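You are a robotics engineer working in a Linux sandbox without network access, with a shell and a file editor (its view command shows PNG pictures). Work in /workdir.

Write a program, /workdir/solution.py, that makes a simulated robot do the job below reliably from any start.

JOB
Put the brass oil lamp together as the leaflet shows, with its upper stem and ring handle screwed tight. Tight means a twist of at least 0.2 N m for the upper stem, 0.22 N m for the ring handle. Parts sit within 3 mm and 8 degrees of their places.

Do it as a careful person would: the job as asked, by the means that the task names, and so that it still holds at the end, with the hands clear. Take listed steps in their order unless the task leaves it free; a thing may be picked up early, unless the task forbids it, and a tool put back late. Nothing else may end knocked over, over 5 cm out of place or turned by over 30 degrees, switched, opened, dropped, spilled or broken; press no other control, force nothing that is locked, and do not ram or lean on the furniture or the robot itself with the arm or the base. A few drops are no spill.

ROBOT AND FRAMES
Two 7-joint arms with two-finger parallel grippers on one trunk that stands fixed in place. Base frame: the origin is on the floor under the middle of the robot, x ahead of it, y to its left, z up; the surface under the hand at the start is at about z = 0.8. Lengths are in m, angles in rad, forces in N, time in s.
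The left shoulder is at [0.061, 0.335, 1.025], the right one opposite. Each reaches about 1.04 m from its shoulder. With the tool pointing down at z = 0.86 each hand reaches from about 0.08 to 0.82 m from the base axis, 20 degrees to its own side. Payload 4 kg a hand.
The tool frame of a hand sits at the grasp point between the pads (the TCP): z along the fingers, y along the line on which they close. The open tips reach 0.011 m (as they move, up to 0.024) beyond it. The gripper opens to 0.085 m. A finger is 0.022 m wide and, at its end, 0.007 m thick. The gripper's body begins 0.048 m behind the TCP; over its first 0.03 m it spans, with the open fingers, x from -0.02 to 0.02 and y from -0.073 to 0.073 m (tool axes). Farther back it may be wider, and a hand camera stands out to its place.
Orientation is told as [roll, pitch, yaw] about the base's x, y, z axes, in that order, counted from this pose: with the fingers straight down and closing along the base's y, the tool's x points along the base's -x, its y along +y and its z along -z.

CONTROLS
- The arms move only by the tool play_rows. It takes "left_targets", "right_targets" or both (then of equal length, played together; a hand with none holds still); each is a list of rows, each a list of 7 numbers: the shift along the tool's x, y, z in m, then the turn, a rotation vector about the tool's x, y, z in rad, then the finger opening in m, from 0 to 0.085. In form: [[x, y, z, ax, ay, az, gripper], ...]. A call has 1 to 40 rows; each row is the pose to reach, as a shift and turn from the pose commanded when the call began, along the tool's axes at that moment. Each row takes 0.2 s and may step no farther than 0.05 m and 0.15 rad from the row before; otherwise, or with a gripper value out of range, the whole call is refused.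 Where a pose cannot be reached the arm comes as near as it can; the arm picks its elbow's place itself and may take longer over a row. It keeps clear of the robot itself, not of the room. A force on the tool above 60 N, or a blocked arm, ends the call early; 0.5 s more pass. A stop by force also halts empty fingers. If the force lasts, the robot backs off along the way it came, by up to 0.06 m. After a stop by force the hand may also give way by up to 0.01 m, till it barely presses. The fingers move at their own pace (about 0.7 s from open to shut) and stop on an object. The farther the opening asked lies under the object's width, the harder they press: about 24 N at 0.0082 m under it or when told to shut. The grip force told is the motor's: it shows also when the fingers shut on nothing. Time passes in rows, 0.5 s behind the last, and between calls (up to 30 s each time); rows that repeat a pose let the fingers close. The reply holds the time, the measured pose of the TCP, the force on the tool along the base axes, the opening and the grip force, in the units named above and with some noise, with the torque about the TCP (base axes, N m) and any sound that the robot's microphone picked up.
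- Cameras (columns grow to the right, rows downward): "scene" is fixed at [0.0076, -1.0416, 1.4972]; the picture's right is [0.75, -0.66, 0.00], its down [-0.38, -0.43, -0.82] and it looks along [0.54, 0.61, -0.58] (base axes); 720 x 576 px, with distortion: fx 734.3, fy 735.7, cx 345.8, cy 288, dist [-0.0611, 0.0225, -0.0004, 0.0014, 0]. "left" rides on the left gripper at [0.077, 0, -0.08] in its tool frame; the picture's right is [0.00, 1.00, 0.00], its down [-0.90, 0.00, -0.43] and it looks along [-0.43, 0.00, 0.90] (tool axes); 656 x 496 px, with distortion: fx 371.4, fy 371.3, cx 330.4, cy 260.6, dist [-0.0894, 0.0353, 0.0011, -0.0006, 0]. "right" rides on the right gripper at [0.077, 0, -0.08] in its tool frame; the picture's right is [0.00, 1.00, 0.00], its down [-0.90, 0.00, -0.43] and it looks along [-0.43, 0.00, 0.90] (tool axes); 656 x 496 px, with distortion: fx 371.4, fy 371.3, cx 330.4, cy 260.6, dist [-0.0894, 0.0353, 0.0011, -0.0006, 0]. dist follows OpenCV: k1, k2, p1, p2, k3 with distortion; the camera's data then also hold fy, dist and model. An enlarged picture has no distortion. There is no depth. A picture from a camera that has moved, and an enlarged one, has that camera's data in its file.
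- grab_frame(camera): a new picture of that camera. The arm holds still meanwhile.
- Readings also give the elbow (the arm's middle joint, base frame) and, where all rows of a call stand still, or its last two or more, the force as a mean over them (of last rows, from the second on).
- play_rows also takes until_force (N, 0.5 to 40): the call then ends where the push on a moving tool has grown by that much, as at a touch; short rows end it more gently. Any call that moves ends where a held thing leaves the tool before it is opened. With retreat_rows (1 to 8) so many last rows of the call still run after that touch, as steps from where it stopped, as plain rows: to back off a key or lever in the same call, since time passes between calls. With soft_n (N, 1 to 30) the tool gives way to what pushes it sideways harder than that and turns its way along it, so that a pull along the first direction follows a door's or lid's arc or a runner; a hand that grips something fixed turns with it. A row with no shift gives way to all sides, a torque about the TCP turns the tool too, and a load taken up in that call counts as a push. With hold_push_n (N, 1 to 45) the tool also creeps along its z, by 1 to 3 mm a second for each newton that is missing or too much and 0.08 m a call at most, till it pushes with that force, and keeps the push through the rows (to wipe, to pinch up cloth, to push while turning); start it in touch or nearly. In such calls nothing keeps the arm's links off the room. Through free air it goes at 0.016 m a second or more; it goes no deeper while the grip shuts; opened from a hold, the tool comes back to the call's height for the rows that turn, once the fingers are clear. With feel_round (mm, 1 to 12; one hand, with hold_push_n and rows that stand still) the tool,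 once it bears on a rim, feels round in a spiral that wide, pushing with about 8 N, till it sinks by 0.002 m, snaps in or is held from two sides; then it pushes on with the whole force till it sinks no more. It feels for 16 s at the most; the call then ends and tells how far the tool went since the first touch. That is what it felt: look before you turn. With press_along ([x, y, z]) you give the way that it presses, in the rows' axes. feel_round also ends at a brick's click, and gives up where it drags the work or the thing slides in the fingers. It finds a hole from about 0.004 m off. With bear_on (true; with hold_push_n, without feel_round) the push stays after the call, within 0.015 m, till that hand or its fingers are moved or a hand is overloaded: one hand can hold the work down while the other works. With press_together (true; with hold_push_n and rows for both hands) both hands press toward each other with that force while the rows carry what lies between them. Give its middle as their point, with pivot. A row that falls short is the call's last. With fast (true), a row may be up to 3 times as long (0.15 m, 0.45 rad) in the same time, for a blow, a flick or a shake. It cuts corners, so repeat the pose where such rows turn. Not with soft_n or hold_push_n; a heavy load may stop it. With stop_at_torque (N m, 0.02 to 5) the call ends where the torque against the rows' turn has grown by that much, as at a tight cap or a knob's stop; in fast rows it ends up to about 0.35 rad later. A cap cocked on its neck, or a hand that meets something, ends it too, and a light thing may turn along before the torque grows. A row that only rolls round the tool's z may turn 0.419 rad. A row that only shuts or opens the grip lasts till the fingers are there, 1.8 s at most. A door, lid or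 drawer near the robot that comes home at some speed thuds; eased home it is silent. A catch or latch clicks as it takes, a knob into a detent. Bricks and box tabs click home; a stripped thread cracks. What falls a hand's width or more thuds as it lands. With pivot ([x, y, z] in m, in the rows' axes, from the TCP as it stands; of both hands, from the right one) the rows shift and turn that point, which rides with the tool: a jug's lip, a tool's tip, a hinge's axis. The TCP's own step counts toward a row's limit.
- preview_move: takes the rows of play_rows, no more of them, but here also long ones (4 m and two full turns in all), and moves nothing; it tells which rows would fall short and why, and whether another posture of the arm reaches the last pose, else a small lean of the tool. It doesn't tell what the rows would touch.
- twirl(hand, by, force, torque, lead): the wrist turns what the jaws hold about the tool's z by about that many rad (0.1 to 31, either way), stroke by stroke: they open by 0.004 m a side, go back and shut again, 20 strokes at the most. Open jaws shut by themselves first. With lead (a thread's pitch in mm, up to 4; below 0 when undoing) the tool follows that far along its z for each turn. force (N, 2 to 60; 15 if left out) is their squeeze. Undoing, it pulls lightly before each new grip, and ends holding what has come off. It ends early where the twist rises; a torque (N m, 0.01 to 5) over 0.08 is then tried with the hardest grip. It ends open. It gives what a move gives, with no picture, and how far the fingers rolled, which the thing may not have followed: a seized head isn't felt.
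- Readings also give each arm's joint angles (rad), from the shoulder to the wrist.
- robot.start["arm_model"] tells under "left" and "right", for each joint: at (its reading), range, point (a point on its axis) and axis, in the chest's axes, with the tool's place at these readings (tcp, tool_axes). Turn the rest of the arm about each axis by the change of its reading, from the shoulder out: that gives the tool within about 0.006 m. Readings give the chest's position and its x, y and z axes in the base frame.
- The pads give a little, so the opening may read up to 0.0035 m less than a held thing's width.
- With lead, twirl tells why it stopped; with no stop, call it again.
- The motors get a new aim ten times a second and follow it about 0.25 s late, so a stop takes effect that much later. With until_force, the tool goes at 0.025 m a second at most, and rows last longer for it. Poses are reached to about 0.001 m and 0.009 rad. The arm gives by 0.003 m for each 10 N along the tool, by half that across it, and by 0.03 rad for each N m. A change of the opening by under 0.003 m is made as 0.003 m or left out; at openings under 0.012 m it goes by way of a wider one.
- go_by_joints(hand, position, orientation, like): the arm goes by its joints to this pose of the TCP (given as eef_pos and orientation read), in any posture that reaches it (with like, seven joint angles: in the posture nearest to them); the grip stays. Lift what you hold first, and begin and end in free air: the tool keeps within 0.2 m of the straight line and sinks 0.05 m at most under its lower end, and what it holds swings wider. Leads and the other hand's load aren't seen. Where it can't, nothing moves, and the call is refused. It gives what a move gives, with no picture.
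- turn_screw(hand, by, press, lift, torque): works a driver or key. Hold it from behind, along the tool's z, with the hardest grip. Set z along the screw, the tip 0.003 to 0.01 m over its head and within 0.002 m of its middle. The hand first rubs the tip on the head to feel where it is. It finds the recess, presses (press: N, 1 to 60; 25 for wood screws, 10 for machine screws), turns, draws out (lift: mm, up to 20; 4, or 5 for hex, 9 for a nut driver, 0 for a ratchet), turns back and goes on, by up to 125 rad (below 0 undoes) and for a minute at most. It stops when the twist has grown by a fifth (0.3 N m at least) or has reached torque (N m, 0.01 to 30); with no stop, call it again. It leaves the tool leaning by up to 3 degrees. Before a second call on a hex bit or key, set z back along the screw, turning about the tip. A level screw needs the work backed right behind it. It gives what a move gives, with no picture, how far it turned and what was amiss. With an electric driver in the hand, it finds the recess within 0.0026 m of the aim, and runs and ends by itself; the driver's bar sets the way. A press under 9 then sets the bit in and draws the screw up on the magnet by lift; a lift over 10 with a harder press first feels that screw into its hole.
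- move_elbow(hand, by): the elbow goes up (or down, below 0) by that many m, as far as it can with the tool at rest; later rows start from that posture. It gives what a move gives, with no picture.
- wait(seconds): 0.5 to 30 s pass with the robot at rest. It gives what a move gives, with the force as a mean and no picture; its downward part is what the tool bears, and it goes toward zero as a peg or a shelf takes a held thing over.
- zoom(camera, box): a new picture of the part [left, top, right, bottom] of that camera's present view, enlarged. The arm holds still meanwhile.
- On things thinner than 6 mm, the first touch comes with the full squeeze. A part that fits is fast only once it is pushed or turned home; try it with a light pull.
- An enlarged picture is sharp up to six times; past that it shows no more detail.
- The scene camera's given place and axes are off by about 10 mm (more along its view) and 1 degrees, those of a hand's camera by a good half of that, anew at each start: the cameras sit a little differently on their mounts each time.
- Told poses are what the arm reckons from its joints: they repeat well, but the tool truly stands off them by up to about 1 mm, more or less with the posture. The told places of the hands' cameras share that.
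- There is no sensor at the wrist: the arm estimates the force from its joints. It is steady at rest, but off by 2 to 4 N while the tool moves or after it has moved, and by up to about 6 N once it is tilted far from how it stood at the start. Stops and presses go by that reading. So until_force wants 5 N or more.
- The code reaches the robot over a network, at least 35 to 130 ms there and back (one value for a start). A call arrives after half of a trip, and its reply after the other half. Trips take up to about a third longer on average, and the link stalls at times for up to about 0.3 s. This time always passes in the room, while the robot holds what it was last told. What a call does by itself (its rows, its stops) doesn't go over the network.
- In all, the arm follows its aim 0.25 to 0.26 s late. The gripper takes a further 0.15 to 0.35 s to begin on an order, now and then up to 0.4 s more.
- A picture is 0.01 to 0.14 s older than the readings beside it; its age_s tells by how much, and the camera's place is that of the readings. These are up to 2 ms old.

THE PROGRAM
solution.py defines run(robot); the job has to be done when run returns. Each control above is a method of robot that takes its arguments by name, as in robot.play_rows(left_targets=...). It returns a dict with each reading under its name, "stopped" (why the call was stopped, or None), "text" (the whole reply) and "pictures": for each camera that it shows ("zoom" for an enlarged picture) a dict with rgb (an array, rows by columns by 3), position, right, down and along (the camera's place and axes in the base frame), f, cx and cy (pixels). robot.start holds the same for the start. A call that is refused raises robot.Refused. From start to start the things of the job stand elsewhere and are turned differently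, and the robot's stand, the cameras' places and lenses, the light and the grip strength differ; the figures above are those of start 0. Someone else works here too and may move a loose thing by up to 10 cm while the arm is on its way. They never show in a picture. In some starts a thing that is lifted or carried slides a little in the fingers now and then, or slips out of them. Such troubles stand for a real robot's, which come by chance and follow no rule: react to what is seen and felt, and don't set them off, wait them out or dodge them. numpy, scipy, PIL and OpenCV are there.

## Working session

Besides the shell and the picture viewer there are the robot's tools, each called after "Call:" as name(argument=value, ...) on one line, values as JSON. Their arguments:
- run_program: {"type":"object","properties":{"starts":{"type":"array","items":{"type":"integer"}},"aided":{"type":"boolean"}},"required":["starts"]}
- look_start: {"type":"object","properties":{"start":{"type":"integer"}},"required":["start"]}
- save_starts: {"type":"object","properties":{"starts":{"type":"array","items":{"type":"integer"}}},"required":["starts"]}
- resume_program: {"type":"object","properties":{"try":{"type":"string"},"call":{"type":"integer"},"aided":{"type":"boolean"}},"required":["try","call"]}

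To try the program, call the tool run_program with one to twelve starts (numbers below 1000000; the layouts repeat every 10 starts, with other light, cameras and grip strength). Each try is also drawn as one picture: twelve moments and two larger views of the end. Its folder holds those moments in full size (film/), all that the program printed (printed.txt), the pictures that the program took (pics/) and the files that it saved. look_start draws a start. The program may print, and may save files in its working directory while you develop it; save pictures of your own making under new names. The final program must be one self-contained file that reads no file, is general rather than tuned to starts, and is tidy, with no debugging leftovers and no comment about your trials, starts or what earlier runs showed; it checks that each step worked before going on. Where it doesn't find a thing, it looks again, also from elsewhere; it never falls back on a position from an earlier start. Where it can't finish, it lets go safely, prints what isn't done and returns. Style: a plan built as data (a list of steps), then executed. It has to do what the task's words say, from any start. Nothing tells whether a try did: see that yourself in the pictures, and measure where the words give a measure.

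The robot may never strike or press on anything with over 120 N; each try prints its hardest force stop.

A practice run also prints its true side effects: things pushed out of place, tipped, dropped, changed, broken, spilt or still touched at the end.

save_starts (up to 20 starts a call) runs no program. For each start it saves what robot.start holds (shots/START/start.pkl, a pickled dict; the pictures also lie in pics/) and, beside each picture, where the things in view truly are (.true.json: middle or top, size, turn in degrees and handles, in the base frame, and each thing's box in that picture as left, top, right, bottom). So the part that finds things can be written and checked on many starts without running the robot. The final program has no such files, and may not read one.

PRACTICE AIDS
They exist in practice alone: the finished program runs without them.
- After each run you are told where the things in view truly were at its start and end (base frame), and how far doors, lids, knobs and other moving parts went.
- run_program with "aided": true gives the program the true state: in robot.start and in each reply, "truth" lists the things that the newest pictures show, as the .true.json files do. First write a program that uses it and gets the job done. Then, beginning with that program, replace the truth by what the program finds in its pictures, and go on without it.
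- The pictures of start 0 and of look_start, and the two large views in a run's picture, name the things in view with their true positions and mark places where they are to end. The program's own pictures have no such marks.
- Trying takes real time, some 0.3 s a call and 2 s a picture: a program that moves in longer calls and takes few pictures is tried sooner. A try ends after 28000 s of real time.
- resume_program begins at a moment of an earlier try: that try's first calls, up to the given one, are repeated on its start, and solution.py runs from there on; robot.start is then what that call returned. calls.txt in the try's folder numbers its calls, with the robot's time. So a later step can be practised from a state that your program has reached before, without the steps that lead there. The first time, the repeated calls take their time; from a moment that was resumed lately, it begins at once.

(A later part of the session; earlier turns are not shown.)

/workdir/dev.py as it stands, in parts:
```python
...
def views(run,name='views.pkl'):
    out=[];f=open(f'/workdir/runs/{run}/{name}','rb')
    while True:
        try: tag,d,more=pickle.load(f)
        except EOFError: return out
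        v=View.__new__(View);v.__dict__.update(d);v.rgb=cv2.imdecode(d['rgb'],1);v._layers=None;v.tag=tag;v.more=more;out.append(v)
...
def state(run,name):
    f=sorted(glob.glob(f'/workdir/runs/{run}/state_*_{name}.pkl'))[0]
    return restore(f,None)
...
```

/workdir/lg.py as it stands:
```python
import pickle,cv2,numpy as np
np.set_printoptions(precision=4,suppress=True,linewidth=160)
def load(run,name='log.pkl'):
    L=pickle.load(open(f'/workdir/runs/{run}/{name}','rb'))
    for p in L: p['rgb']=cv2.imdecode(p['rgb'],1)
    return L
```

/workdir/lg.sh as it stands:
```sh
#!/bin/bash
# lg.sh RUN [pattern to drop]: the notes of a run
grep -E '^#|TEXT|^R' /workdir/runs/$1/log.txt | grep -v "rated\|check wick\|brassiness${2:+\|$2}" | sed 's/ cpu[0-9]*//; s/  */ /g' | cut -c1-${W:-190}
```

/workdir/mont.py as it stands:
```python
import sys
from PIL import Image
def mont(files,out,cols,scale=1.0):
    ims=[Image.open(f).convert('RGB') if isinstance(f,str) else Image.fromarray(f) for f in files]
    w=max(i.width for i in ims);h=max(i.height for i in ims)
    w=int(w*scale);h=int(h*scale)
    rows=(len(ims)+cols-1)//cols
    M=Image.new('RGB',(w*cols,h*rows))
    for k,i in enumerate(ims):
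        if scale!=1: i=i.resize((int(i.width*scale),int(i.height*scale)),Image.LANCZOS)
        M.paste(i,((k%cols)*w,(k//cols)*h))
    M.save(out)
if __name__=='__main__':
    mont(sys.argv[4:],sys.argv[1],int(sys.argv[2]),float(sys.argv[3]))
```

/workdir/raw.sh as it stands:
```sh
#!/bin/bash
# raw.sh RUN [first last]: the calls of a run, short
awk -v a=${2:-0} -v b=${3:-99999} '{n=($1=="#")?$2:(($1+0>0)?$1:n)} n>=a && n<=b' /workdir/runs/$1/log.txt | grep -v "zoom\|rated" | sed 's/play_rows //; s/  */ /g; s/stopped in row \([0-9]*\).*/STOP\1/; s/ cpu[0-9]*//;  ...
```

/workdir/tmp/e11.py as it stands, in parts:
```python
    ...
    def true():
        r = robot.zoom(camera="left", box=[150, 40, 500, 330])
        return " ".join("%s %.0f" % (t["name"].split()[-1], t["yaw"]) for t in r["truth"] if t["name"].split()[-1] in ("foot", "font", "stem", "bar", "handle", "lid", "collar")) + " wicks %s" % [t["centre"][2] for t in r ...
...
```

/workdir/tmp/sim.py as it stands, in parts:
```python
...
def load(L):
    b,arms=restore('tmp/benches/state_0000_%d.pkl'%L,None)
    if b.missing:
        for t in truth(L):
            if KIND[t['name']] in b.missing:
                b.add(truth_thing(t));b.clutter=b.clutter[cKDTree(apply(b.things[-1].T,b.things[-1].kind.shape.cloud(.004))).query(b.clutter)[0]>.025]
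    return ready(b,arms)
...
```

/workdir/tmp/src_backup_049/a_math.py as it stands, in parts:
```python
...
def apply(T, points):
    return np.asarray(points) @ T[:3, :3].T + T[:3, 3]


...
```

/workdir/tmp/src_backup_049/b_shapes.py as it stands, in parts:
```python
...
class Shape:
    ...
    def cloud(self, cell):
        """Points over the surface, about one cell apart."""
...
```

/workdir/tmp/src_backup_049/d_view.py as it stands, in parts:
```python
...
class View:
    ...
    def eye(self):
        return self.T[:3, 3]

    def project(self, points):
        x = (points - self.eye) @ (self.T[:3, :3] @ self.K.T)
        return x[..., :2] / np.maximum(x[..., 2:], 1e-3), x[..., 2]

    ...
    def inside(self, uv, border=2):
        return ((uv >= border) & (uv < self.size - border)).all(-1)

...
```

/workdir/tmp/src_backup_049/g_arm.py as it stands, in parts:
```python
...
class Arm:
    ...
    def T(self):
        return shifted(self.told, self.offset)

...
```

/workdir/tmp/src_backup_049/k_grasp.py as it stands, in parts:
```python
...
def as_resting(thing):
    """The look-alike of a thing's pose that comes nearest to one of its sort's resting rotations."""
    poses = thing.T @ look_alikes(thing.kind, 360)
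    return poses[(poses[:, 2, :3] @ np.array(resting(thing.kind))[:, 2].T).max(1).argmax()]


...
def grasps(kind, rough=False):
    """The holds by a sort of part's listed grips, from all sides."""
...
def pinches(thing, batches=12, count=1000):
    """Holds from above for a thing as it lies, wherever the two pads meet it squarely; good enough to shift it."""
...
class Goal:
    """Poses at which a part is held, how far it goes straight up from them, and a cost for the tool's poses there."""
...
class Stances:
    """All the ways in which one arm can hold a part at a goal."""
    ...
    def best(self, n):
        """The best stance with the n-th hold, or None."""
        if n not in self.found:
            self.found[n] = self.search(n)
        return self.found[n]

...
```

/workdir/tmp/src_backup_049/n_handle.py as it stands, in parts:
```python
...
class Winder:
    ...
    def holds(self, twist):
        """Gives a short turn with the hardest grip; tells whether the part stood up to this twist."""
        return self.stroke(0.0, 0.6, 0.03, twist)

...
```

```bash
cd /workdir && cat > tmp/t66.py <<'EOF'
from dev import *
import dev
run,name,kind=sys.argv[1:4]
b,arms=state(run,name)
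t=[t for t in b.things if kind in t.kind.name][0]
c=t.middle
print(t.kind.name,c,t.T[:3,2])
P=b.clutter
xs=np.arange(-12,13)*0.01;ys=np.arange(16,-17,-1)*0.01
own=apply(t.T,t.kind.shape.cloud(.003))
print('     '+' '.join('%2d'%round((c[0]+x)*100) for x in xs))
for y in ys:
    row=[]
    for x in xs:
        m=(np.abs(P[:,0]-c[0]-x)<=.005)&(np.abs(P[:,1]-c[1]-y)<=.005)
        o=((np.abs(own[:,0]-c[0]-x)<=.005)&(np.abs(own[:,1]-c[1]-y)<=.005)).any()
        row.append('##' if o else '%2d'%round((P[m,2].max()-b.table)*100) if m.any() else ' .')
    print('%4d'%round((c[1]+y)*100),' '.join(row))
EOF
python3 -m tmp.t66 049_start77 s9 stem; python3 -m tmp.t66 048_start67 s9 stem; grep "plan upper" runs/048_start67/log.txt; grep -A1 "start 67" -r runs/048_start67/printed.txt | head -3
```

```text
upper stem [ 0.7848 -0.3797  0.8125] [-0.9326 -0.3579 -0.0458]
     66 67 68 69 70 71 72 73 74 75 76 77 78 79 80 81 82 83 84 85 86 87 88 89 90
 -22  .  .  .  .  .  .  .  .  .  .  .  .  .  .  .  .  .  .  .  .  .  .  .  .  .
 -23  .  .  .  .  .  .  .  .  .  .  .  .  .  .  .  .  .  .  .  .  .  .  .  .  .
 -24  .  .  .  .  .  .  .  .  .  .  .  .  .  .  .  .  .  .  .  .  .  .  .  .  .
 -25  .  .  .  .  .  .  .  .  .  .  .  .  .  .  .  .  .  .  .  .  .  .  .  .  .
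 -26  .  .  .  .  .  .  .  .  .  .  .  .  .  .  .  .  .  .  .  .  .  .  .  .  .
 -27  .  .  .  .  .  .  .  .  .  .  .  .  .  .  .  .  .  .  .  3  .  .  .  .  .
 -28  .  .  .  .  .  .  .  .  .  .  .  .  .  .  .  3  3  3  3  4  3  3  .  .  .
 -29  .  .  .  .  .  .  .  .  .  .  .  .  .  .  .  3  3  3  3  4  3  3  3  .  .
 -30  .  .  .  .  .  .  .  .  .  .  .  .  .  .  .  .  4  4  4  4  5  3  3  .  .
 -31  .  .  .  .  .  .  .  .  .  .  .  .  .  .  .  .  4  4  4  4  3  3  3  .  .
 -32  .  .  .  .  .  .  .  .  .  .  .  .  .  .  .  .  5  5  5  4  3  3  .  .  .
 -33  .  .  .  .  .  .  .  .  .  .  .  .  .  .  .  .  3  4  5  3  3  3  .  .  .
 -34  .  .  .  .  .  .  .  .  .  .  .  .  .  .  .  .  .  .  .  .  .  .  .  .  .
 -35  .  .  .  .  .  .  .  .  .  .  .  .  .  .  . ##  .  .  .  .  .  .  .  .  .
 -36  .  .  .  .  .  .  .  .  .  .  .  .  .  . ## ## ##  .  .  .  .  .  .  .  .
 -37  .  .  .  .  .  .  .  .  .  .  . ## ## ## ## ## ##  .  .  .  .  .  .  .  .
 -38  .  .  .  .  .  .  .  .  .  . ## ## ## ## ## ## ##  .  .  .  .  .  .  .  .
 -39  .  .  .  .  .  .  .  . ## ## ## ## ## ##  .  .  .  .  .  .  .  .  .  .  .
 -40  .  . 15 19 19 22 24 24 24 ## 24 24  .  .  .  .  .  .  .  .  .  .  .  .  .
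 -41 14 16 17 19 21 23 24 25 26 26 26 26 26  .  .  .  .  .  .  .  .  .  .  .  .
 -42 14 16 18 19 21 23 24 25 26 26 26 26 26  .  .  .  .  .  .  .  .  .  .  .  .
 -43 14 15 19 19 21 23 23 25 26 26 26 26 26 26  .  .  .  .  .  .  .  .  .  .  .
 -44 14 15 19 19 21 23 23 25 26 26 26 26 26  .  .  .  .  .  .  .  .  .  .  .  .
 -45 14 15 17 20 21 23 23 25 26 26 26 26 26  .  .  .  .  .  .  .  .  .  .  .  .
 -46 14 16 17 20 21 23 24 25 27 27 27 27 27  .  .  .  .  .  .  .  .  .  .  .  .
 -47 14 16 17 20 21 24 24 25 27 27 27 27 27  .  .  .  .  .  .  .  .  .  .  .  .
 -48 14 16 17 19 21 24 24 24 26 26 26 26 26  .  .  .  .  .  .  .  .  .  .  .  .
 -49 14 16 18 19 21 24 24 24 26 26 26 26 26  .  .  .  .  .  .  .  .  .  .  .  .
 -50 13 14 18 19 21 22 24 24 24 24 24  .  .  .  .  .  .  .  .  .  .  .  .  .  .
 -51 13 14 15 19 21 22 23 23 23 23 23  .  .  .  .  .  .  .  .  .  .  .  .  .  .
 -52 13 14 15 19 21 22 23 23 23 23 23  .  .  .  .  .  .  .  .  .  .  .  .  .  .
 -53 15 15 15 19 21 23 23 23 23 23 23  .  .  .  .  .  .  .  .  .  .  .  .  .  .
 -54 15 16 17 20 21 23 24 24 24 24 24  .  .  .  .  .  .  .  .  .  .  .  .  .  .
upper stem [ 0.7864 -0.3782  0.8125] [-0.933  -0.3568 -0.0467]
     67 68 69 70 71 72 73 74 75 76 77 78 79 80 81 82 83 84 85 86 87 88 89 90 91
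 -22  .  .  .  .  .  .  .  .  .  .  .  .  .  .  .  .  .  .  .  .  .  .  .  .  .
 -23  .  .  .  .  .  .  .  .  .  .  .  .  .  .  .  .  .  .  .  .  .  .  .  .  .
 -24  .  .  .  .  .  .  .  .  .  .  .  .  .  .  .  .  .  .  .  .  .  .  .  .  .
 -25  .  .  .  .  .  .  .  .  .  .  .  .  .  .  .  .  .  .  .  .  .  .  .  .  .
 -26  .  .  .  .  .  .  .  .  .  .  .  .  .  .  .  .  .  .  .  .  .  .  .  .  .
 -27  .  .  .  .  .  .  .  .  .  .  .  .  .  .  .  .  .  .  .  .  .  .  .  .  .
 -28  .  .  .  .  .  .  .  .  .  .  .  .  .  .  .  .  .  .  .  .  .  .  .  .  .
 -29  .  .  .  .  .  .  .  .  .  .  .  .  .  .  .  .  .  .  .  .  .  .  .  .  .
 -30  .  .  .  .  .  .  .  .  .  .  .  .  .  .  .  3  3  3  .  .  .  .  .  .  .
 -31  .  .  .  .  .  .  .  .  .  .  .  .  .  .  .  .  3  4  .  .  .  .  .  .  .
 -32  .  .  .  .  .  .  .  .  .  .  .  .  .  .  .  .  3  4  4  .  .  .  .  .  .
 -33  .  .  .  .  .  .  .  .  .  .  .  .  .  .  .  .  .  4  3  3  .  .  .  .  .
 -34  .  .  .  .  .  .  .  .  .  .  .  .  .  .  .  .  .  .  .  .  .  .  .  .  .
 -35  .  .  .  .  .  .  .  .  .  .  .  .  .  .  . ##  .  .  .  .  .  .  .  .  .
 -36  .  .  .  .  .  .  .  .  .  .  .  .  .  . ## ## ##  .  .  .  .  .  .  .  .
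 -37  .  .  .  .  .  .  .  .  .  .  . ## ## ## ## ## ##  .  .  .  .  .  .  .  .
 -38  .  .  .  .  .  .  .  .  .  . ## ## ## ## ## ## ##  .  .  .  .  .  .  .  .
 -39  .  .  .  .  .  .  .  . ## ## ## ## ## ##  .  .  .  .  .  .  .  .  .  .  .
 -40  .  .  .  8  .  .  .  .  . ##  .  .  .  .  .  .  .  .  .  .  .  .  .  .  .
 -41 12 14 16 18 19 21 23 24 26 24  .  .  .  .  .  .  .  .  .  .  .  .  .  .  .
 -42 12 14 16 18 19 19 23 25 26 25  .  .  .  .  .  .  .  .  .  .  .  .  .  .  .
 -43 12 14 15 18 19 19 20 25 26 25 25  .  .  .  .  .  .  .  .  .  .  .  .  .  .
 -44 13 14 15 18 19 19 20 26 26 25 25  .  .  .  .  .  .  .  .  .  .  .  .  .  .
 -45 13 14 15 18 18 19 20 25 26 25  .  .  .  .  .  .  .  .  .  .  .  .  .  .  .
 -46 13 14 15 15 17 19 21 25 26 28  .  .  .  .  .  .  .  .  .  .  .  .  .  .  .
 -47 13 14 14 15 17 18 20 25 27 28  .  .  .  .  .  .  .  .  .  .  .  .  .  .  .
 -48 10 12 14 15 17 18 20 25 26  .  .  .  .  .  .  .  .  .  .  .  .  .  .  .  .
 -49 10 12 14 15 17 18 20 25 26  .  .  .  .  .  .  .  .  .  .  .  .  .  .  .  .
 -50 10 12 14 15 17 18 20 25  .  .  .  .  .  .  .  .  .  .  .  .  .  .  .  .  .
 -51 10 12 12 15 17 18 20 22  .  .  .  .  .  .  .  .  .  .  .  .  .  .  .  .  .
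 -52 10 12 12 12 17 18 20 21  .  .  .  .  .  .  .  .  .  .  .  .  .  .  .  .  .
 -53 10 12 12 12 17 18 20 21  .  .  .  .  .  .  .  .  .  .  .  .  .  .  .  .  .
 -54 10 12 12 12 17 18 20 21  .  .  .  .  .  .  .  .  .  .  .  .  .  .  .  .  .
# 391 cpu99 plan upper stem 24 1 None
# 391 cpu101 plan upper stem 24 4 right 8.52 w26 | tilt 15 az -59 camz 0.05 open 32 c 2.13 | tilt 2 az 45 camz 0.04 open 44 c 5.60
# 391 cpu104 plan upper stem 1 4 right 8.52 w26 | tilt 15 az -59 camz 0.05 open 32 c 2.13 | tilt 2 az 45 camz 0.04 open 44 c 5.60
# 458 cpu109 plan upper stem 24 1 None
# 458 cpu109 plan upper stem 24 4 right 9.44 w26 | tilt 15 az -60 camz 0.04 open 32 c 2.32 | tilt 2 az 45 camz 0.04 open 44 c 5.72
# 458 cpu112 plan upper stem 1 4 right 9.44 w26 | tilt 15 az -60 camz 0.04 open 32 c 2.32 | tilt 2 az 45 camz 0.04 open 44 c 5.72
# 524 cpu118 plan upper stem 24 1 None
# 524 cpu118 plan upper stem 24 4 right 9.64 w26 | tilt 15 az -59 camz 0.04 open 37 c 2.03 | tilt 2 az 45 camz 0.04 open 44 c 5.61
# 524 cpu121 plan upper stem 1 4 right 9.64 w26 | tilt 15 az -59 camz 0.04 open 37 c 2.03 | tilt 2 az 45 camz 0.04 open 44 c 5.61
# 588 cpu126 plan upper stem 24 1 None
# 588 cpu126 plan upper stem 24 4 right 10.73 w26 | tilt 16 az -60 camz 0.04 open 32 c 2.52 | tilt 2 az 45 camz 0.04 open 44 c 5.61
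# 588 cpu129 plan upper stem 1 4 right 10.73 w26 | tilt 16 az -60 camz 0.04 open 32 c 2.52 | tilt 2 az 45 camz 0.04 open 44 c 5.61
# 651 cpu134 plan upper stem 24 1 None
# 651 cpu134 plan upper stem 24 4 right 11.34 w26 | tilt 15 az -60 camz 0.04 open 32 c 2.53 | tilt 2 az 45 camz 0.04 open 44 c 5.61
# 651 cpu137 plan upper stem 1 4 right 11.34 w26 | tilt 15 az -60 camz 0.04 open 32 c 2.53 | tilt 2 az 45 camz 0.04 open 44 c 5.61
# 715 cpu143 plan upper stem 24 1 None
# 715 cpu143 plan upper stem 24 4 right 11.87 w26 | tilt 15 az -60 camz 0.04 open 32 c 2.35 | tilt 2 az 45 camz 0.04 open 44 c 5.72
# 715 cpu146 plan upper stem 1 4 right 11.08 w77 | tilt 29 az -76 camz 0.48 open 85 c 1.54 | tilt 29 az 68 camz 0.48 open 85 c 6.09
# 741 cpu150 plan upper stem 24 1 left 1.33 w8 | tilt 7 az 164 camz -0.12 open 26 c 0.15 | tilt 85 az -75 camz 1.00 open 26 c 0.22
```

```bash
cd /workdir && ./lg.sh 048_start67 "check |slid |over |entry|slide " | awk '$2>=391' | head -50; python3 - <<'EOF'
import json,glob
for c in ('scene','left','right'):
    d=json.load(open(f'shots/7/pics/000_{c}.true.json'))
    for t in d['things']:
        if 'lamp' not in t['name'] and t['name'] not in ('wick holder',): print(c,{k:t[k] for k in t if k!='box'})
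EOF
```

```text
# 391 slid [-0.46 -1.59 -0. ]
# 391 check lamp foot [0.9 0.82] [ 56. 182.] [-0.21 -0. -0.18] [-0. 0. -0.]
# 391 check oil font [0.6 0.53] [413. 460.] [ 0.36 -0.11 0.33] [-0. -0. 0.08]
# 391 check font lid [0.68 0.63] [213. 252.] [ 0.1 1.09 -0.47] [-0.23 -0.27 -0.16]
# 391 CHECKPOINT s9
# 391 plan upper stem 24 1 None
# 391 plan upper stem 24 4 right 8.52 w26 | tilt 15 az -59 camz 0.05 open 32 c 2.13 | tilt 2 az 45 camz 0.04 open 44 c 5.60
# 391 plan upper stem 1 4 right 8.52 w26 | tilt 15 az -59 camz 0.05 open 32 c 2.13 | tilt 2 az 45 camz 0.04 open 44 c 5.60
# 397 pick upper stem right [0.75] [273.] [ 0.29 0.09 -0.04] -0.01
# 399 SETBACK mount the upper stem the fingers met something on the way to the upper stem
# 399 CHECKPOINT trouble
# 442 sites 2 (upper stem)
# 458 plan upper stem 24 1 None
# 458 plan upper stem 24 4 right 9.44 w26 | tilt 15 az -60 camz 0.04 open 32 c 2.32 | tilt 2 az 45 camz 0.04 open 44 c 5.72
# 458 plan upper stem 1 4 right 9.44 w26 | tilt 15 az -60 camz 0.04 open 32 c 2.32 | tilt 2 az 45 camz 0.04 open 44 c 5.72
# 465 pick upper stem right [0.76] [275.] [-0.39 -0.17 -0.04] 0.15
# 467 SETBACK mount the upper stem the fingers met something on the way to the upper stem
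# 467 CHECKPOINT trouble
# 509 sites 2 (upper stem)
# 524 plan upper stem 24 1 None
# 524 plan upper stem 24 4 right 9.64 w26 | tilt 15 az -59 camz 0.04 open 37 c 2.03 | tilt 2 az 45 camz 0.04 open 44 c 5.61
# 524 plan upper stem 1 4 right 9.64 w26 | tilt 15 az -59 camz 0.04 open 37 c 2.03 | tilt 2 az 45 camz 0.04 open 44 c 5.61
# 528 pick upper stem right [0.75] [272.] [-1. -0.83 0.04] -0.34
# 530 SETBACK mount the upper stem the fingers met something on the way to the upper stem
# 530 CHECKPOINT trouble
# 573 sites 2 (upper stem)
# 588 plan upper stem 24 1 None
# 588 plan upper stem 24 4 right 10.73 w26 | tilt 16 az -60 camz 0.04 open 32 c 2.52 | tilt 2 az 45 camz 0.04 open 44 c 5.61
# 588 plan upper stem 1 4 right 10.73 w26 | tilt 16 az -60 camz 0.04 open 32 c 2.52 | tilt 2 az 45 camz 0.04 open 44 c 5.61
# 592 pick upper stem right [0.74] [275.] [-1.1 -0.03 0.06] -0.21
# 594 SETBACK mount the upper stem the fingers met something on the way to the upper stem
# 594 CHECKPOINT trouble
# 636 sites 2 (upper stem)
# 651 plan upper stem 24 1 None
# 651 plan upper stem 24 4 right 11.34 w26 | tilt 15 az -60 camz 0.04 open 32 c 2.53 | tilt 2 az 45 camz 0.04 open 44 c 5.61
# 651 plan upper stem 1 4 right 11.34 w26 | tilt 15 az -60 camz 0.04 open 32 c 2.53 | tilt 2 az 45 camz 0.04 open 44 c 5.61
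# 655 pick upper stem right [0.73] [273.] [-1.15 -0.19 0.05] -0.26
# 657 SETBACK mount the upper stem the fingers met something on the way to the upper stem
# 657 CHECKPOINT trouble
# 699 sites 2 (upper stem)
# 715 plan upper stem 24 1 None
# 715 plan upper stem 24 4 right 11.87 w26 | tilt 15 az -60 camz 0.04 open 32 c 2.35 | tilt 2 az 45 camz 0.04 open 44 c 5.72
# 715 plan upper stem 1 4 right 11.08 w77 | tilt 29 az -76 camz 0.48 open 85 c 1.54 | tilt 29 az 68 camz 0.48 open 85 c 6.09
# 720 pick upper stem right [0.79] [276.] [-0.89 -0.75 -0.04] 0.29
# 723 gripped 77.10 77.29 39.3
# 731 sites 1 (upper stem)
 TEXT heard: thud, thud, thud, thud
# 741 plan upper stem 24 1 left 1.33 w8 | tilt 7 az 164 camz -0.12 open 26 c 0.15 | tilt 85 az -75 camz 1.00 open 26 c 0.22
# 746 pick upper stem left [0.85] [274.] [-0.51 0.54 -0.05] -0.15
# 749 gripped 8.10 7.60 39.9
scene {'name': 'baluster', 'centre': [0.566, 0.268, 0.833], 'size': [0.033, 0.033, 0.038], 'yaw': -139.0, 'tilt': 0, 'foot_top_z': [0.814, 0.852]}
scene {'name': 'drip pan', 'centre': [0.728, 0.341, 0.822], 'size': [0.11, 0.11, 0.016], 'yaw': -26.0, 'tilt': 0, 'foot_top_z': [0.814, 0.83]}
scene {'name': 'brass bead', 'centre': [0.542, 0.172, 0.823], 'size': [0.028, 0.026, 0.018], 'yaw': -68.0, 'tilt': 0, 'foot_top_z': [0.814, 0.832]}
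scene {'name': 'oil font', 'centre': [0.71, 0.16, 0.834], 'size': [0.134, 0.134, 0.04], 'yaw': -45.0, 'tilt': 0, 'foot_top_z': [0.814, 0.854]}
scene {'name': 'font lid', 'centre': [0.688, -0.202, 0.824], 'size': [0.054, 0.054, 0.02], 'yaw': -107.0, 'tilt': 0, 'foot_top_z': [0.814, 0.834]}
scene {'name': 'shade bar', 'centre': [0.678, -0.295, 0.822], 'size': [0.127, 0.025, 0.016], 'yaw': -172.0, 'tilt': 0, 'foot_top_z': [0.814, 0.83]}
scene {'name': 'fluted collar', 'centre': [0.724, -0.123, 0.82], 'size': [0.028, 0.028, 0.012], 'yaw': 168.0, 'tilt': 0, 'foot_top_z': [0.814, 0.826]}
scene {'name': 'upper stem', 'centre': [0.786, -0.379, 0.812], 'size': [0.027, 0.027, 0.076], 'yaw': -79.0, 'tilt': 92, 'foot_top_z': [0.794, 0.83]}
scene {'name': 'ring handle', 'centre': [0.603, -0.367, 0.817], 'size': [0.041, 0.023, 0.055], 'yaw': 57.0, 'tilt': 115, 'foot_top_z': [0.786, 0.847]}
left {'name': 'baluster', 'centre': [0.566, 0.268, 0.833], 'size': [0.033, 0.033, 0.038], 'yaw': -139.0, 'tilt': 0, 'foot_top_z': [0.814, 0.852]}
left {'name': 'drip pan', 'centre': [0.728, 0.341, 0.822], 'size': [0.11, 0.11, 0.016], 'yaw': -26.0, 'tilt': 0, 'foot_top_z': [0.814, 0.83]}
left {'name': 'brass bead', 'centre': [0.542, 0.172, 0.823], 'size': [0.028, 0.026, 0.018], 'yaw': -68.0, 'tilt': 0, 'foot_top_z': [0.814, 0.832]}
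left {'name': 'oil font', 'centre': [0.71, 0.16, 0.834], 'size': [0.134, 0.134, 0.04], 'yaw': -45.0, 'tilt': 0, 'foot_top_z': [0.814, 0.854]}
left {'name': 'font lid', 'centre': [0.688, -0.202, 0.824], 'size': [0.054, 0.054, 0.02], 'yaw': -107.0, 'tilt': 0, 'foot_top_z': [0.814, 0.834]}
left {'name': 'shade bar', 'centre': [0.678, -0.295, 0.822], 'size': [0.127, 0.025, 0.016], 'yaw': -172.0, 'tilt': 0, 'foot_top_z': [0.814, 0.83]}
left {'name': 'fluted collar', 'centre': [0.724, -0.123, 0.82], 'size': [0.028, 0.028, 0.012], 'yaw': 168.0, 'tilt': 0, 'foot_top_z': [0.814, 0.826]}
left {'name': 'upper stem', 'centre': [0.786, -0.379, 0.812], 'size': [0.027, 0.027, 0.076], 'yaw': -79.0, 'tilt': 92, 'foot_top_z': [0.794, 0.83]}
left {'name': 'ring handle', 'centre': [0.603, -0.367, 0.817], 'size': [0.041, 0.023, 0.055], 'yaw': 57.0, 'tilt': 115, 'foot_top_z': [0.786, 0.847]}
right {'name': 'baluster', 'centre': [0.566, 0.268, 0.833], 'size': [0.033, 0.033, 0.038], 'yaw': -139.0, 'tilt': 0, 'foot_top_z': [0.814, 0.852]}
right {'name': 'drip pan', 'centre': [0.728, 0.341, 0.822], 'size': [0.11, 0.11, 0.016], 'yaw': -26.0, 'tilt': 0, 'foot_top_z': [0.814, 0.83]}
right {'name': 'brass bead', 'centre': [0.542, 0.172, 0.823], 'size': [0.028, 0.026, 0.018], 'yaw': -68.0, 'tilt': 0, 'foot_top_z': [0.814, 0.832]}
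right {'name': 'oil font', 'centre': [0.71, 0.16, 0.834], 'size': [0.134, 0.134, 0.04], 'yaw': -45.0, 'tilt': 0, 'foot_top_z': [0.814, 0.854]}
right {'name': 'font lid', 'centre': [0.688, -0.202, 0.824], 'size': [0.054, 0.054, 0.02], 'yaw': -107.0, 'tilt': 0, 'foot_top_z': [0.814, 0.834]}
right {'name': 'shade bar', 'centre': [0.678, -0.295, 0.822], 'size': [0.127, 0.025, 0.016], 'yaw': -172.0, 'tilt': 0, 'foot_top_z': [0.814, 0.83]}
right {'name': 'fluted collar', 'centre': [0.724, -0.123, 0.82], 'size': [0.028, 0.028, 0.012], 'yaw': 168.0, 'tilt': 0, 'foot_top_z': [0.814, 0.826]}
right {'name': 'upper stem', 'centre': [0.786, -0.379, 0.812], 'size': [0.027, 0.027, 0.076], 'yaw': -79.0, 'tilt': 92, 'foot_top_z': [0.794, 0.83]}
right {'name': 'ring handle', 'centre': [0.603, -0.367, 0.817], 'size': [0.041, 0.023, 0.055], 'yaw': 57.0, 'tilt': 115, 'foot_top_z': [0.786, 0.847]}
```

```bash
cd /workdir && cat > tmp/t67.py <<'EOF'
from dev import *
V=views(sys.argv[1])
c=np.array([float(x) for x in sys.argv[2].split(',')])
ims=[]
for v in V:
    if v.tag=='survey':
        uv,d=v.project(c[None])
        if v.inside(uv)[0] and d[0]>0:
            im=(255*(v.rgb/255.)**0.75).astype(np.uint8).copy()
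            cv2.circle(im,tuple(uv[0].astype(int).tolist()),30,(255,0,255),1)
            print(v.hand,v.eye.round(2)); ims.append(im)
ims=ims[::2][:4]
while len(ims)<4: ims.append(np.zeros_like(ims[0]))
cv2.imwrite('tmp/o.png',np.vstack([np.hstack(ims[:2]),np.hstack(ims[2:])])[...,::-1])
EOF
python3 -m tmp.t67 049_start77 0.785,-0.38,0.81
```

```text
left [0.64 0.02 1.24]
left [ 0.62 -0.02  1.24]
right [ 0.54 -0.42  1.24]
right [ 0.54 -0.38  1.24]
right [ 0.71 -0.39  1.24]
right [ 0.7  -0.35  1.24]
right [ 0.73 -0.22  1.24]
right [ 0.73 -0.18  1.24]
right [ 0.56 -0.25  1.23]
right [ 0.6  -0.25  1.23]
right [ 0.43 -0.2   1.24]
right [ 0.43 -0.16  1.24]
right [ 0.58 -0.26  1.23]
right [ 0.54 -0.25  1.23]
```

View /workdir/tmp/o.png

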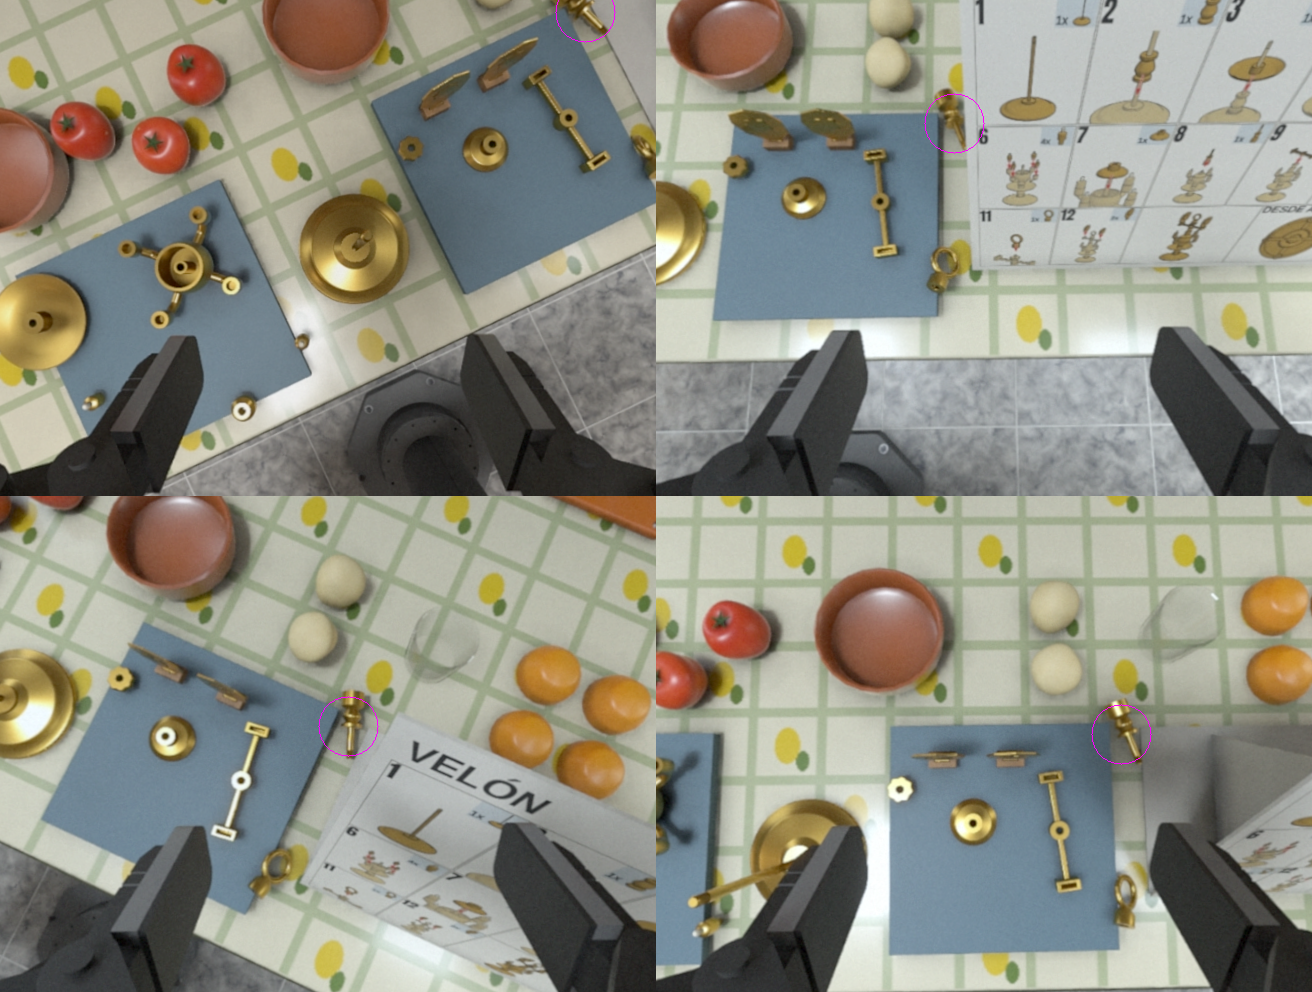

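```bash
cd /workdir && W=220 ./raw.sh 048_start67 392 400; cat src/m_look.py
```

```text
392 t622 r n1 [g32.2] -> [ 589.7 -42.6 1023.7] F [-1.6 -1.3 1.7] M [ 0.11 -0.36 -0.06] gap 32.5/0 
393 t624 r n2 [ -0.41 -0.21 -39.97 -0.03 0. -0.07 32.2 ] -> [ 589.8 -42.6 1063.4] F [-1.3 -1.5 0.5] M [ 0.14 -0.37 -0.04] gap 32.5/0 
394 t627 r n14 [ 30.44 362.33 127.52 -14.96 2.04 9.54 32.2 ] -> [ 797.4 -341.2 934.8] F [-1.3 0.5 1.1] M [-0.09 -0.31 0. ] gap 32.5/0 
395 t628 r n3 [-0.68 -1.05 60.97 0.17 -0.13 0.46 32.2 ] -> [ 804.5 -353.7 875.6] F [-1.2 -0.4 -0.5] M [-0.01 -0.36 -0.03] gap 32.5/0 
396 t629 r n1 [ 0.58 0.33 -0.15 0.19 0.1 -0.01 32.2 ] -> [ 806. -353.2 876.1] F [-2.5 -1.1 -0.4] M [ 0.12 -0.61 0.11] gap 32.5/0 
# 397 pick upper stem right [0.75] [273.] [ 0.29 0.09 -0.04] -0.01
398 t630 r n1 [-0.71 0.17 0.3 0.02 -0.01 -0.03 32.2 ] -> [ 805.3 -354.2 875.9] F [-1.7 -1. 0.6] M [ 0.13 -0.41 0.1 ] gap 32.5/0 
399 t633 r n9 [ 0.3 -0.56 44.98 0.13 -0.01 -0.03 32.2 ] {'until_force': 12} -> [ 810.5 -361.8 842. ] F [-2.5 -0.2 2.1] M [-0.14 -0.45 0.15] gap 32.5/0 STOP9
# 399 SETBACK mount the upper stem the fingers met something on the way to the upper stem
# 399 CHECKPOINT trouble
400 t634 r n4 [ 0.22 -0.17 -45. 0. 0. 0. 32.2 ] -> [ 803.4 -351.6 885. ] F [-1.5 -0.9 1.5] M [ 0.17 -0.37 0.06] gap 32.5/0 


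# ---------------------------------------------------------------- the survey, and close looks at single parts

SURVEY = ((0.52, 0.42, 0, 35), (0.69, 0.40, -25, 30), (0.70, 0.22, 0, 30), (0.61, 0.03, -25, 27),
          (0.50, 0.02, 45, 35), (0.55, 0.20, 80, 15), (0.45, 0.20, 0, 55), (0.56, 0.30, -70, 20))
SURVEY_HEIGHT, PARKED = 0.33, (0.40, 0.45, 0.36)


def survey_poses(bench, arm):
    side = SIDE[arm.hand]
    return [tool_pose((x, y * side, bench.table + SURVEY_HEIGHT), yaw * side * DEG, tilt * DEG) for x, y, yaw, tilt in SURVEY]


def survey(bench, arms):
    """Pictures the table in pairs from many sides, sets the cameras by that and maps what stands there."""
    for arm in arms.values():
        parked = tool_pose(np.multiply(PARKED, (1, SIDE[arm.hand], 1)) + bench.table * UP, 0, 25 * DEG)
        arm.line(shifted(arm.T, (parked - arm.T)[:3, 3] * (0, 0, 1)), 0.04)
        arm.rest = posture_for(arm, parked)
    firsts, seconds = [], []
    for arm in arms.values():
        make_way(bench, arm.other)
        for tool in survey_poses(bench, arm):
            q = posture_for(arm, tool)
            if q is not None:
                go_evenly(arm, q)
                firsts.append(arm.frame())
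                arm.line(arm.T @ pose(p=0.04 * SIDE[arm.hand] * EY), 0.04)
                seconds.append(arm.frame())
                keep(firsts[-1], "survey"), keep(seconds[-1], "survey")  # dev
    bench.table = calibrate(arms, firsts, bench.table)
    for arm in arms.values():
        balance(arm, firsts, bench.table)
    clouds = [stereo_points(a, arms[b.hand].correct(b)) for a, b in zip(firsts, seconds)]
    bench.mats, bench.edge = find_mats(firsts, bench.table), find_edge(clouds, bench.table)
    relief = find_relief(firsts, clouds, bench.table)
    bench.clutter = clutter_points(bench, relief)
    take_stock(bench, arms, firsts, 4)
    bench.clutter = clutter_points(bench, relief)


def search(bench, arms, lost):
    """Pictures the table anew, strikes off what no longer lies where it did, and looks for all that is missing."""
    wide = []
    for arm in sorted(arms.values(), key=lambda arm: -effort(arm.q, arm.rest)):
        get_ready(bench, arm)
        for tool in survey_poses(bench, arm):
            postures = (posture_for(arm, shifted(tool, rise * UP)) for rise in (0.0, 0.05))
            if look_from(bench, arm, (q for q in postures if q is not None and Space(bench, arm).room(q[None])[0] > Space.MARGIN)):
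                wide.append(arm.frame())
                keep(wide[-1], "wide")  # dev
    for thing in bench.loose:
        thing.lost = thing not in [arm.load for arm in arms.values()] and brassiness(thing, wide) < 0.45
        note("brassiness", thing.kind.name, brassiness(thing, wide))  # dev
    bench.drop_lost()
    take_stock(bench, arms, wide, 4, [site_of(thing) for thing in lost if thing.host])


def site_of(thing):
    return Site(thing.middle, max(0.05, thing.kind.shape.radius + 0.012), [thing.kind])


def find_again(bench, arms, thing):
    """Looks afresh at a thing that may have rolled or toppled."""
    bench.things.remove(thing)
    take_stock(bench, arms, [], 2, [site_of(thing)])


def brassiness(thing, views):
    """How much like brass these views show the place of a thing."""
    points = apply(thing.T, thing.kind.shape.cloud(3 * MM))
    samples = [view.brass[tuple(uv[view.inside(uv)].astype(int).T[::-1])] for view in views for uv in [view.project(points)[0]]]
    brass, shown = np.concatenate(samples).sum(0) + 255.0
    return brass / shown


def get_ready(bench, arm):
    """Clears the way and the sight for an arm that is to look about."""
    make_way(bench, arm.other)
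    if not arm.load:
        arm.fingers(WIDE_OPEN)


def take_stock(bench, arms, wide, rounds, hints=()):
    """Has close looks where wide pictures hint at missing parts, and notes those that are there."""
    seen = []
    for _ in range(rounds):
        sites = [next((old for old in seen if np.linalg.norm(old.centre - site.centre) < 8 * MM and site.kinds[0] in old.kinds), site)
                 for site in find_sites(bench, wide, bench.missing)]
        sites = [site for site in (*hints, *sites) if site not in seen or (site.verdict[2] > 0.3 and len(site.views) < 6)]
        sites = sites[:len(bench.missing) + 1]
        note("sites", len(sites), [k.name for k in bench.missing])  # dev
        examine(bench, arms, sites)
        seen = accept(bench, sites + [site for site in seen if site not in sites])
        if not bench.missing or not sites:
            break


def shows(bench, arm, point, radius):
    """Whether a hand's camera has the ball about a point in its picture, clear of the fingers and of tall things."""
    camera = arm.T @ CAMERA
    x = apply(inv(camera), point)
    fingers = apply(inv(CAMERA), finger_shape(round(arm.gap / MM)).cloud(4 * MM))
    tall = bench.clutter[np.linalg.norm(bench.clutter - point, axis=1) > 2 * radius + 0.03]
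    in_the_way = cKDTree(np.linspace(point, camera[:3, 3], 40)).query(tall, distance_upper_bound=0.02)[0] < 0.6 * radius
    return ((np.abs(x[:2]) + radius < x[2] * np.array([0.85, 0.62])).all() and in_the_way.sum() < 6
            and angle_between(fingers, x).min() * x[2] > radius)


def examine(bench, arms, sites):
    """Takes close pictures of each site from sides that are new to it."""
    def novelty(site, towards):
        return np.min([angle_between(towards, view.eye - site.centre) for view in site.views] + [towards[..., 0] + 9], 0)

    middle = np.mean([T[1, 3] for _, T in bench.mats] or [0.0])
    wanted = {site: max(3, len(site.views) + 2) for site in sites}
    for arm in sorted(arms.values(), key=lambda arm: -effort(arm.q, arm.rest)):
        own = [site for site in sites if (site.centre[1] > middle) == (arm.hand == "left")]
        while own := [site for site in own if len(site.views) < wanted[site]]:
            seed = min(own, key=lambda site: (len(site.views), np.linalg.norm(site.centre - np.mean([s.centre for s in own], 0))))
            had = len(seed.views)
            get_ready(bench, arm)
            look_from(bench, arm, vantages(
                bench, arm, seed.centre, 0.04, (0.33, 0.38, 0.28) if len(own) > 2 else (0.26, 0.32, 0.38),
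                lambda towards: 2 * np.abs(towards[:, 2] - 0.72) + 4 * ramp(novelty(seed, towards), 65 * DEG, 15 * DEG)))
            for site in own:
                towards = unit((arm.T @ CAMERA)[:3, 3] - site.centre)
                if shows(bench, arm, site.centre, min(0.5 * site.radius, 0.04)) and novelty(site, towards) > 22 * DEG:
                    site.views.append(arm.zoom(site.centre, site.radius))
                    keep(site.views[-1], "site", centre=site.centre, radius=site.radius, kinds=[k.name for k in site.kinds])  # dev
            own = [site for site in own if site is not seed or len(site.views) > had]


def zoom_on(arm, points, border=8 * MM):
    """An enlarged picture that holds these points."""
    centre = (points.min(0) + points.max(0)) / 2
    return arm.zoom(centre, 1.1 * np.linalg.norm(points - centre, axis=1).max() + border)


def grounded(bench, kind, R, middle):
    """The pose in which a part so turned rests on the table or mat with its middle over a point."""
    T = pose(R, middle - R @ kind.shape.middle)
    low = apply(T, kind.shape.vertices)
    return shifted(T, UP * (bench.ground(low, 0.0) - low[:, 2]).max())
```

```bash
cd /workdir && cat > tmp/t68.py <<'EOF'
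from dev import *
import dev
run,name,kind=sys.argv[1:4]
b,arms=state(run,name)
t=[t for t in b.things if kind in t.kind.name][0]
a=arms['right']
def show(holds,label):
    t0=time.time()
    T=as_resting(t)
    st=Stances(b,a,t,Goal(T@holds.turns,0.035),holds.poses,holds.widths)
    ok=[]
    for n in np.nonzero(np.isfinite(st.bound))[0]:
        s=st.best(n)
        if s: ok.append((s.cost+holds.costs[n],n,s))
    print(label,len(holds.poses),np.isfinite(st.bound).sum(),len(ok),'%.0fs'%(time.time()-t0))
    for c,n,s in sorted(ok,key=lambda o:o[0])[:6]:
        z=s.tool[:3,2]
        print('   %.2f hold %.2f w%.0f tilt %.0f az %.0f camz %.2f yz %.2f'%(c,holds.costs[n],holds.widths[n]*1000,np.degrees(np.arccos(-z[2])),np.degrees(np.arctan2(z[1],z[0])),s.tool[2,0],s.tool[2,1]),(s.tool[:3,3]*1000).round())
show(grasps(t.kind,True),'grasps')
show(pinches(t),'pinches')
show(pinches(t,60),'pinches60')
EOF
python3 -m tmp.t68 049_start77 s9 stem; python3 -m tmp.t68 048_start67 s9 stem
```

```text
grasps 1488 385 0 0s
pinches 2057 236 0 0s
pinches60 10265 1223 0 1s
grasps 1488 386 6 0s
   2.13 hold 0.84 w26 tilt 16 az -41 camz 0.13 yz 0.25 [ 812. -363.  833.]
   2.18 hold 1.20 w26 tilt 15 az -59 camz 0.05 yz 0.25 [ 813. -362.  834.]
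   2.25 hold 1.82 w26 tilt 16 az -41 camz 0.13 yz 0.25 [ 814. -362.  835.]
   2.59 hold 0.46 w26 tilt 15 az -59 camz 0.05 yz 0.25 [ 811. -364.  832.]
   2.79 hold 1.91 w26 tilt 16 az -41 camz 0.13 yz 0.25 [ 811. -363.  836.]
   3.31 hold 1.79 w26 tilt 15 az -59 camz 0.05 yz 0.25 [ 810. -363.  836.]
pinches 2059 243 3 0s
   2.71 hold 1.69 w40 tilt 34 az -62 camz 0.55 yz -0.07 [ 795. -354.  834.]
   4.21 hold 2.73 w30 tilt 17 az -36 camz -0.25 yz -0.14 [ 814. -364.  835.]
   4.59 hold 3.36 w77 tilt 29 az -76 camz 0.48 yz -0.02 [ 786. -375.  821.]
pinches60 10271 1246 17 1s
   2.71 hold 1.69 w40 tilt 34 az -62 camz 0.55 yz -0.07 [ 795. -354.  834.]
   2.85 hold 2.07 w30 tilt 17 az -41 camz 0.24 yz 0.16 [ 814. -364.  834.]
   3.00 hold 1.99 w30 tilt 14 az -23 camz 0.22 yz 0.07 [ 812. -366.  831.]
   3.56 hold 2.55 w40 tilt 43 az -65 camz 0.69 yz -0.04 [ 802. -371.  839.]
   3.72 hold 3.00 w30 tilt 16 az -40 camz -0.22 yz -0.17 [ 813. -364.  835.]
   3.85 hold 2.07 w30 tilt 9 az -34 camz -0.13 yz -0.08 [ 812. -366.  831.]
```

```bash
cd /workdir && W=220 ./raw.sh 049_start77 175 188; W=220 ./raw.sh 049_start77 267 273; echo; ./lg.sh 049_start73 "slid |over |entry|slide " | sed -n 5,40p
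```

```text
# 175 plan lamp foot 24 1 right 0.28 w8 | tilt 35 az 50 camz 0.57 open 26 c 0.11 | tilt 35 az 60 camz 0.57 open 26 c 0.13
176 t279 r n1 [g25.8] -> [ 601.9 -174.8 992.9] F [-1.6 0.9 -2. ] M [-0.09 -0.2 -0.02] gap 26.0/0 
177 t283 go_by_joints r {'position': [0.628, -0.042, 0.982]} -> [628.4 -42.3 981.5] F [-0.9 -0.9 -0.5] M [-0.06 -0.07 -0.01] gap 26.0/0 
178 t284 r n1 [ 0.86 -0.29 -0.38 -0.08 -0.02 0.08 25.8 ] -> [628.9 -41.5 982.7] F [ 0.6 -0.3 -0.7] M [-0.05 0.09 0.12] gap 26.0/0 
# 179 pick lamp foot right [0.91] [381.] [-0.48 -0.78 0.01] 0.00
180 t285 r n1 [-1.34 -0.01 -0.46 -0.16 -0.02 0.03 25.8 ] -> [627.5 -42.1 982.7] F [ 0.8 0.7 -1. ] M [-0.13 0.11 0.08] gap 26.0/0 
181 t288 r n10 [-0.23 0.8 45.32 -0.16 -0.02 0.03 25.8 ] {'until_force': 12} -> [645.5 -23.2 944.9] F [-0.8 -0.5 -0.8] M [ 0. -0.01 0.09] gap 26.0/0 
182 t289 r n1 [g0.] -> [644.9 -22.6 945.4] F [-2.9 1. -0.6] M [-0.06 -0.16 0. ] gap 8.0/21 
# 182 gripped 8.00 7.80 20.7
183 t291 r n5 [ 20.19 0.14 -28.64 0. 0. 0. 0. ] -> [645.1 -23.4 980.2] F [ 0.4 0.6 -12.7] M [ 0.02 -0.02 -0.08] gap 8.0/21 
184 t292 r n3 [-10.07 -71.13 -7.35 6.32 0.35 -8.92 0. ] -> [590.8 11.4 993.7] F [ 3.9 -2.5 4. ] M [-0.19 -0.52 -0.02] gap 12.0/21 
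# 184 SETBACK stand the lamp foot the right arm fell short
# 184 CHECKPOINT trouble
# 184 spot [586.02 20. 800.42] [600.04 16.82 848.66] (0.00 0.50)
185 t297 go_by_joints r {'position': [0.58, 0.017, 0.98]} -> [585.4 14.7 990.7] F [ 3. -1.8 1.1] M [-0.53 -0.45 -0.22] gap 10.8/21 
186 t298 r n1 [-8.69 -4.56 5.96 0.79 -0.87 0.41 0. ] -> [580.9 19.6 990.5] F [ 3.6 -1.7 13.1] M [-0.4 -0.38 -0.13] gap 11.5/21 
187 t300 r n23 [-28.58 2.28 35.82 -0.05 -0.98 -0.32 0. ] {'until_force': 7} -> [582.5 17.1 985.2] F [-0.5 1.1 0.5] M [-0.26 0.01 -0.07] gap 0.0/17 STOP8
# 187 SETBACK stand the lamp foot the lamp foot slipped out of the fingers
# 187 CHECKPOINT trouble
188 t302 r n1 [g30.] -> [581.1 16.5 982.8] F [-0.8 1.6 0.1] M [-0.39 0. -0.19] gap 29.9/0 
# 267 pick lamp foot left [0.88] [392.] [-0.31 -0.15 -0.01] 0.00
268 t483 l n1 [ 0.2 0.41 0.69 0.08 0.03 0.1 25.8 ] -> [621.7 17.6 982.8] F [1.6 1. 0.6] M [-0.1 0.1 -0.32] gap 26.5/0 
269 t485 l n10 [ 0.21 0.3 45.38 -0.23 -0.09 -0.18 25.8 ] {'until_force': 12} -> [642.4 -0.3 945.7] F [1.7 1.9 0.9] M [-0.11 0.16 -0.27] gap 26.5/0 
270 t486 l n1 [g0.] -> [642.6 0.2 945.4] F [2.3 2.9 0.2] M [-0.11 0.09 -0.29] gap 8.0/21 
# 270 gripped 8.00 7.80 20.7
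271 t489 l n5 [ 20.29 -0.06 -28.96 0. 0. 0. 0. ] -> [641.9 0.5 980.4] F [ 0.9 0.1 -11.6] M [ 0.03 0.13 -0.18] gap 8.0/21 
272 t492 go_by_joints l {'position': [0.582, 0.026, 1.02]} -> [ 590.9 24.7 1023.9] F [1.6 0.7 1.1] M [ 0. 0.06 -0.25] gap 0.0/16 stopped (left hand): the held thing left the tool; the commanded pose is now the measured o
 TEXT stopped (left hand): the held thing left the tool; the commanded pose is now the measured one
# 272 SETBACK stand the lamp foot the lamp foot slipped out of the fingers
# 272 CHECKPOINT trouble
273 t494 l n1 [g85.] -> [ 590.7 24.9 1020.6] F [0.5 0.6 1.3] M [ 0.09 0.01 -0.14] gap 85.1/0 

# 76 sites 17 (lamp foot oil font drip pan shade bar lamp shade lamp shade font lid upper stem ring handle baluster brass bead fluted collar wick holder wick holder wick holder wick holder)
# 146 CHECKPOINT survey
# 146 spot [523.55 20. 800.75] [674.53 -20.2 800.88] (-0.01 0.45)
# 146 plan wick holder 24 4 right 9.08 w16 | tilt 30 az 93 camz -0.50 open 34 c 0.36 | tilt 60 az 75 camz 0.87 open 34 c 7.05
# 146 plan wick holder 1 4 right 9.08 w16 | tilt 30 az 93 camz -0.50 open 34 c 0.36 | tilt 60 az 75 camz 0.87 open 34 c 7.05
# 153 pick wick holder right [0.82] [111.] [-0.3 0.73 0.01] -0.00
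# 156 gripped 16.10 15.80 24.8
R go_by_joints r {'position': [0.826, -0.277, 1.112]} REFUSED it found no way there; nothing moved
# 160 strayed [-0.27 0.06 -0.44 -0.01 -0. 0.2 0.19]
# 166 sites 1 (wick holder)
# 177 plan lamp foot 24 1 right 0.27 w8 | tilt 35 az 36 camz 0.57 open 26 c 0.08 | tilt 35 az 75 camz 0.57 open 26 c 0.14
# 181 pick lamp foot right [0.94] [388.] [-1.16 -0.45 -0.01] 0.00
# 184 gripped 8.00 7.80 24.9
 TEXT stopped (right hand): the held thing left the tool; the commanded pose is now the measured one
# 187 SETBACK stand the lamp foot the lamp foot slipped out of the fingers
# 187 CHECKPOINT trouble
# 229 sites 1 (lamp foot)
# 239 spot [523.55 20. 800.75] [579.64 -6.91 800.41] (-0.01 0.45)
# 239 plan lamp foot 24 1 right 0.66 w8 | tilt 35 az 111 camz -0.57 open 26 c 0.16 | tilt 35 az 120 camz -0.57 open 26 c 0.15
# 244 pick lamp foot right [0.86] [606.] [-0.59 0.83 0.08] -0.00
# 247 gripped 8.00 7.80 24.8
# 255 slid [ 0.06 -0.59 -0. ]
# 255 check lamp foot [0.14 0.29] [595. 571.] [ 0.06 -0.61 -0.12] [-0. 0. -0.]
# 264 slid [0.31 0.19 0. ]
# 264 check lamp foot [0.11 0.09 0.09] [650. 651. 500.] [0.32 0.19 0.26] [0. 0. 0.]
# 264 SETBACK stand the lamp foot not in its seat: lamp foot
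# 264 CHECKPOINT trouble
# 305 sites 1 (lamp foot)
# 315 spot [523.55 20. 800.75] [541.57 -8.94 799.97] (-0.01 0.45)
# 315 plan lamp foot 24 1 left 0.26 w8 | tilt 35 az -69 camz 0.57 open 26 c 0.10 | tilt 35 az -75 camz 0.57 open 26 c 0.12
# 320 pick lamp foot left [0.91] [387.] [-0.83 0.42 0. ] -0.00
# 323 gripped 8.00 7.80 24.5
# 331 slid [-0.6 1.44 0. ]
# 331 check lamp foot [0.91 0.76] [373. 660.] [-0.02 0.04 0.32] [ 0. 0. -0.]
# 331 CHECKPOINT s0
# 331 plan baluster 24 1 left 0.88 w32 | tilt 45 az -101 camz 0.71 open 50 c 0.28 | tilt 45 az -120 camz 0.71 open 50 c 0.42
```

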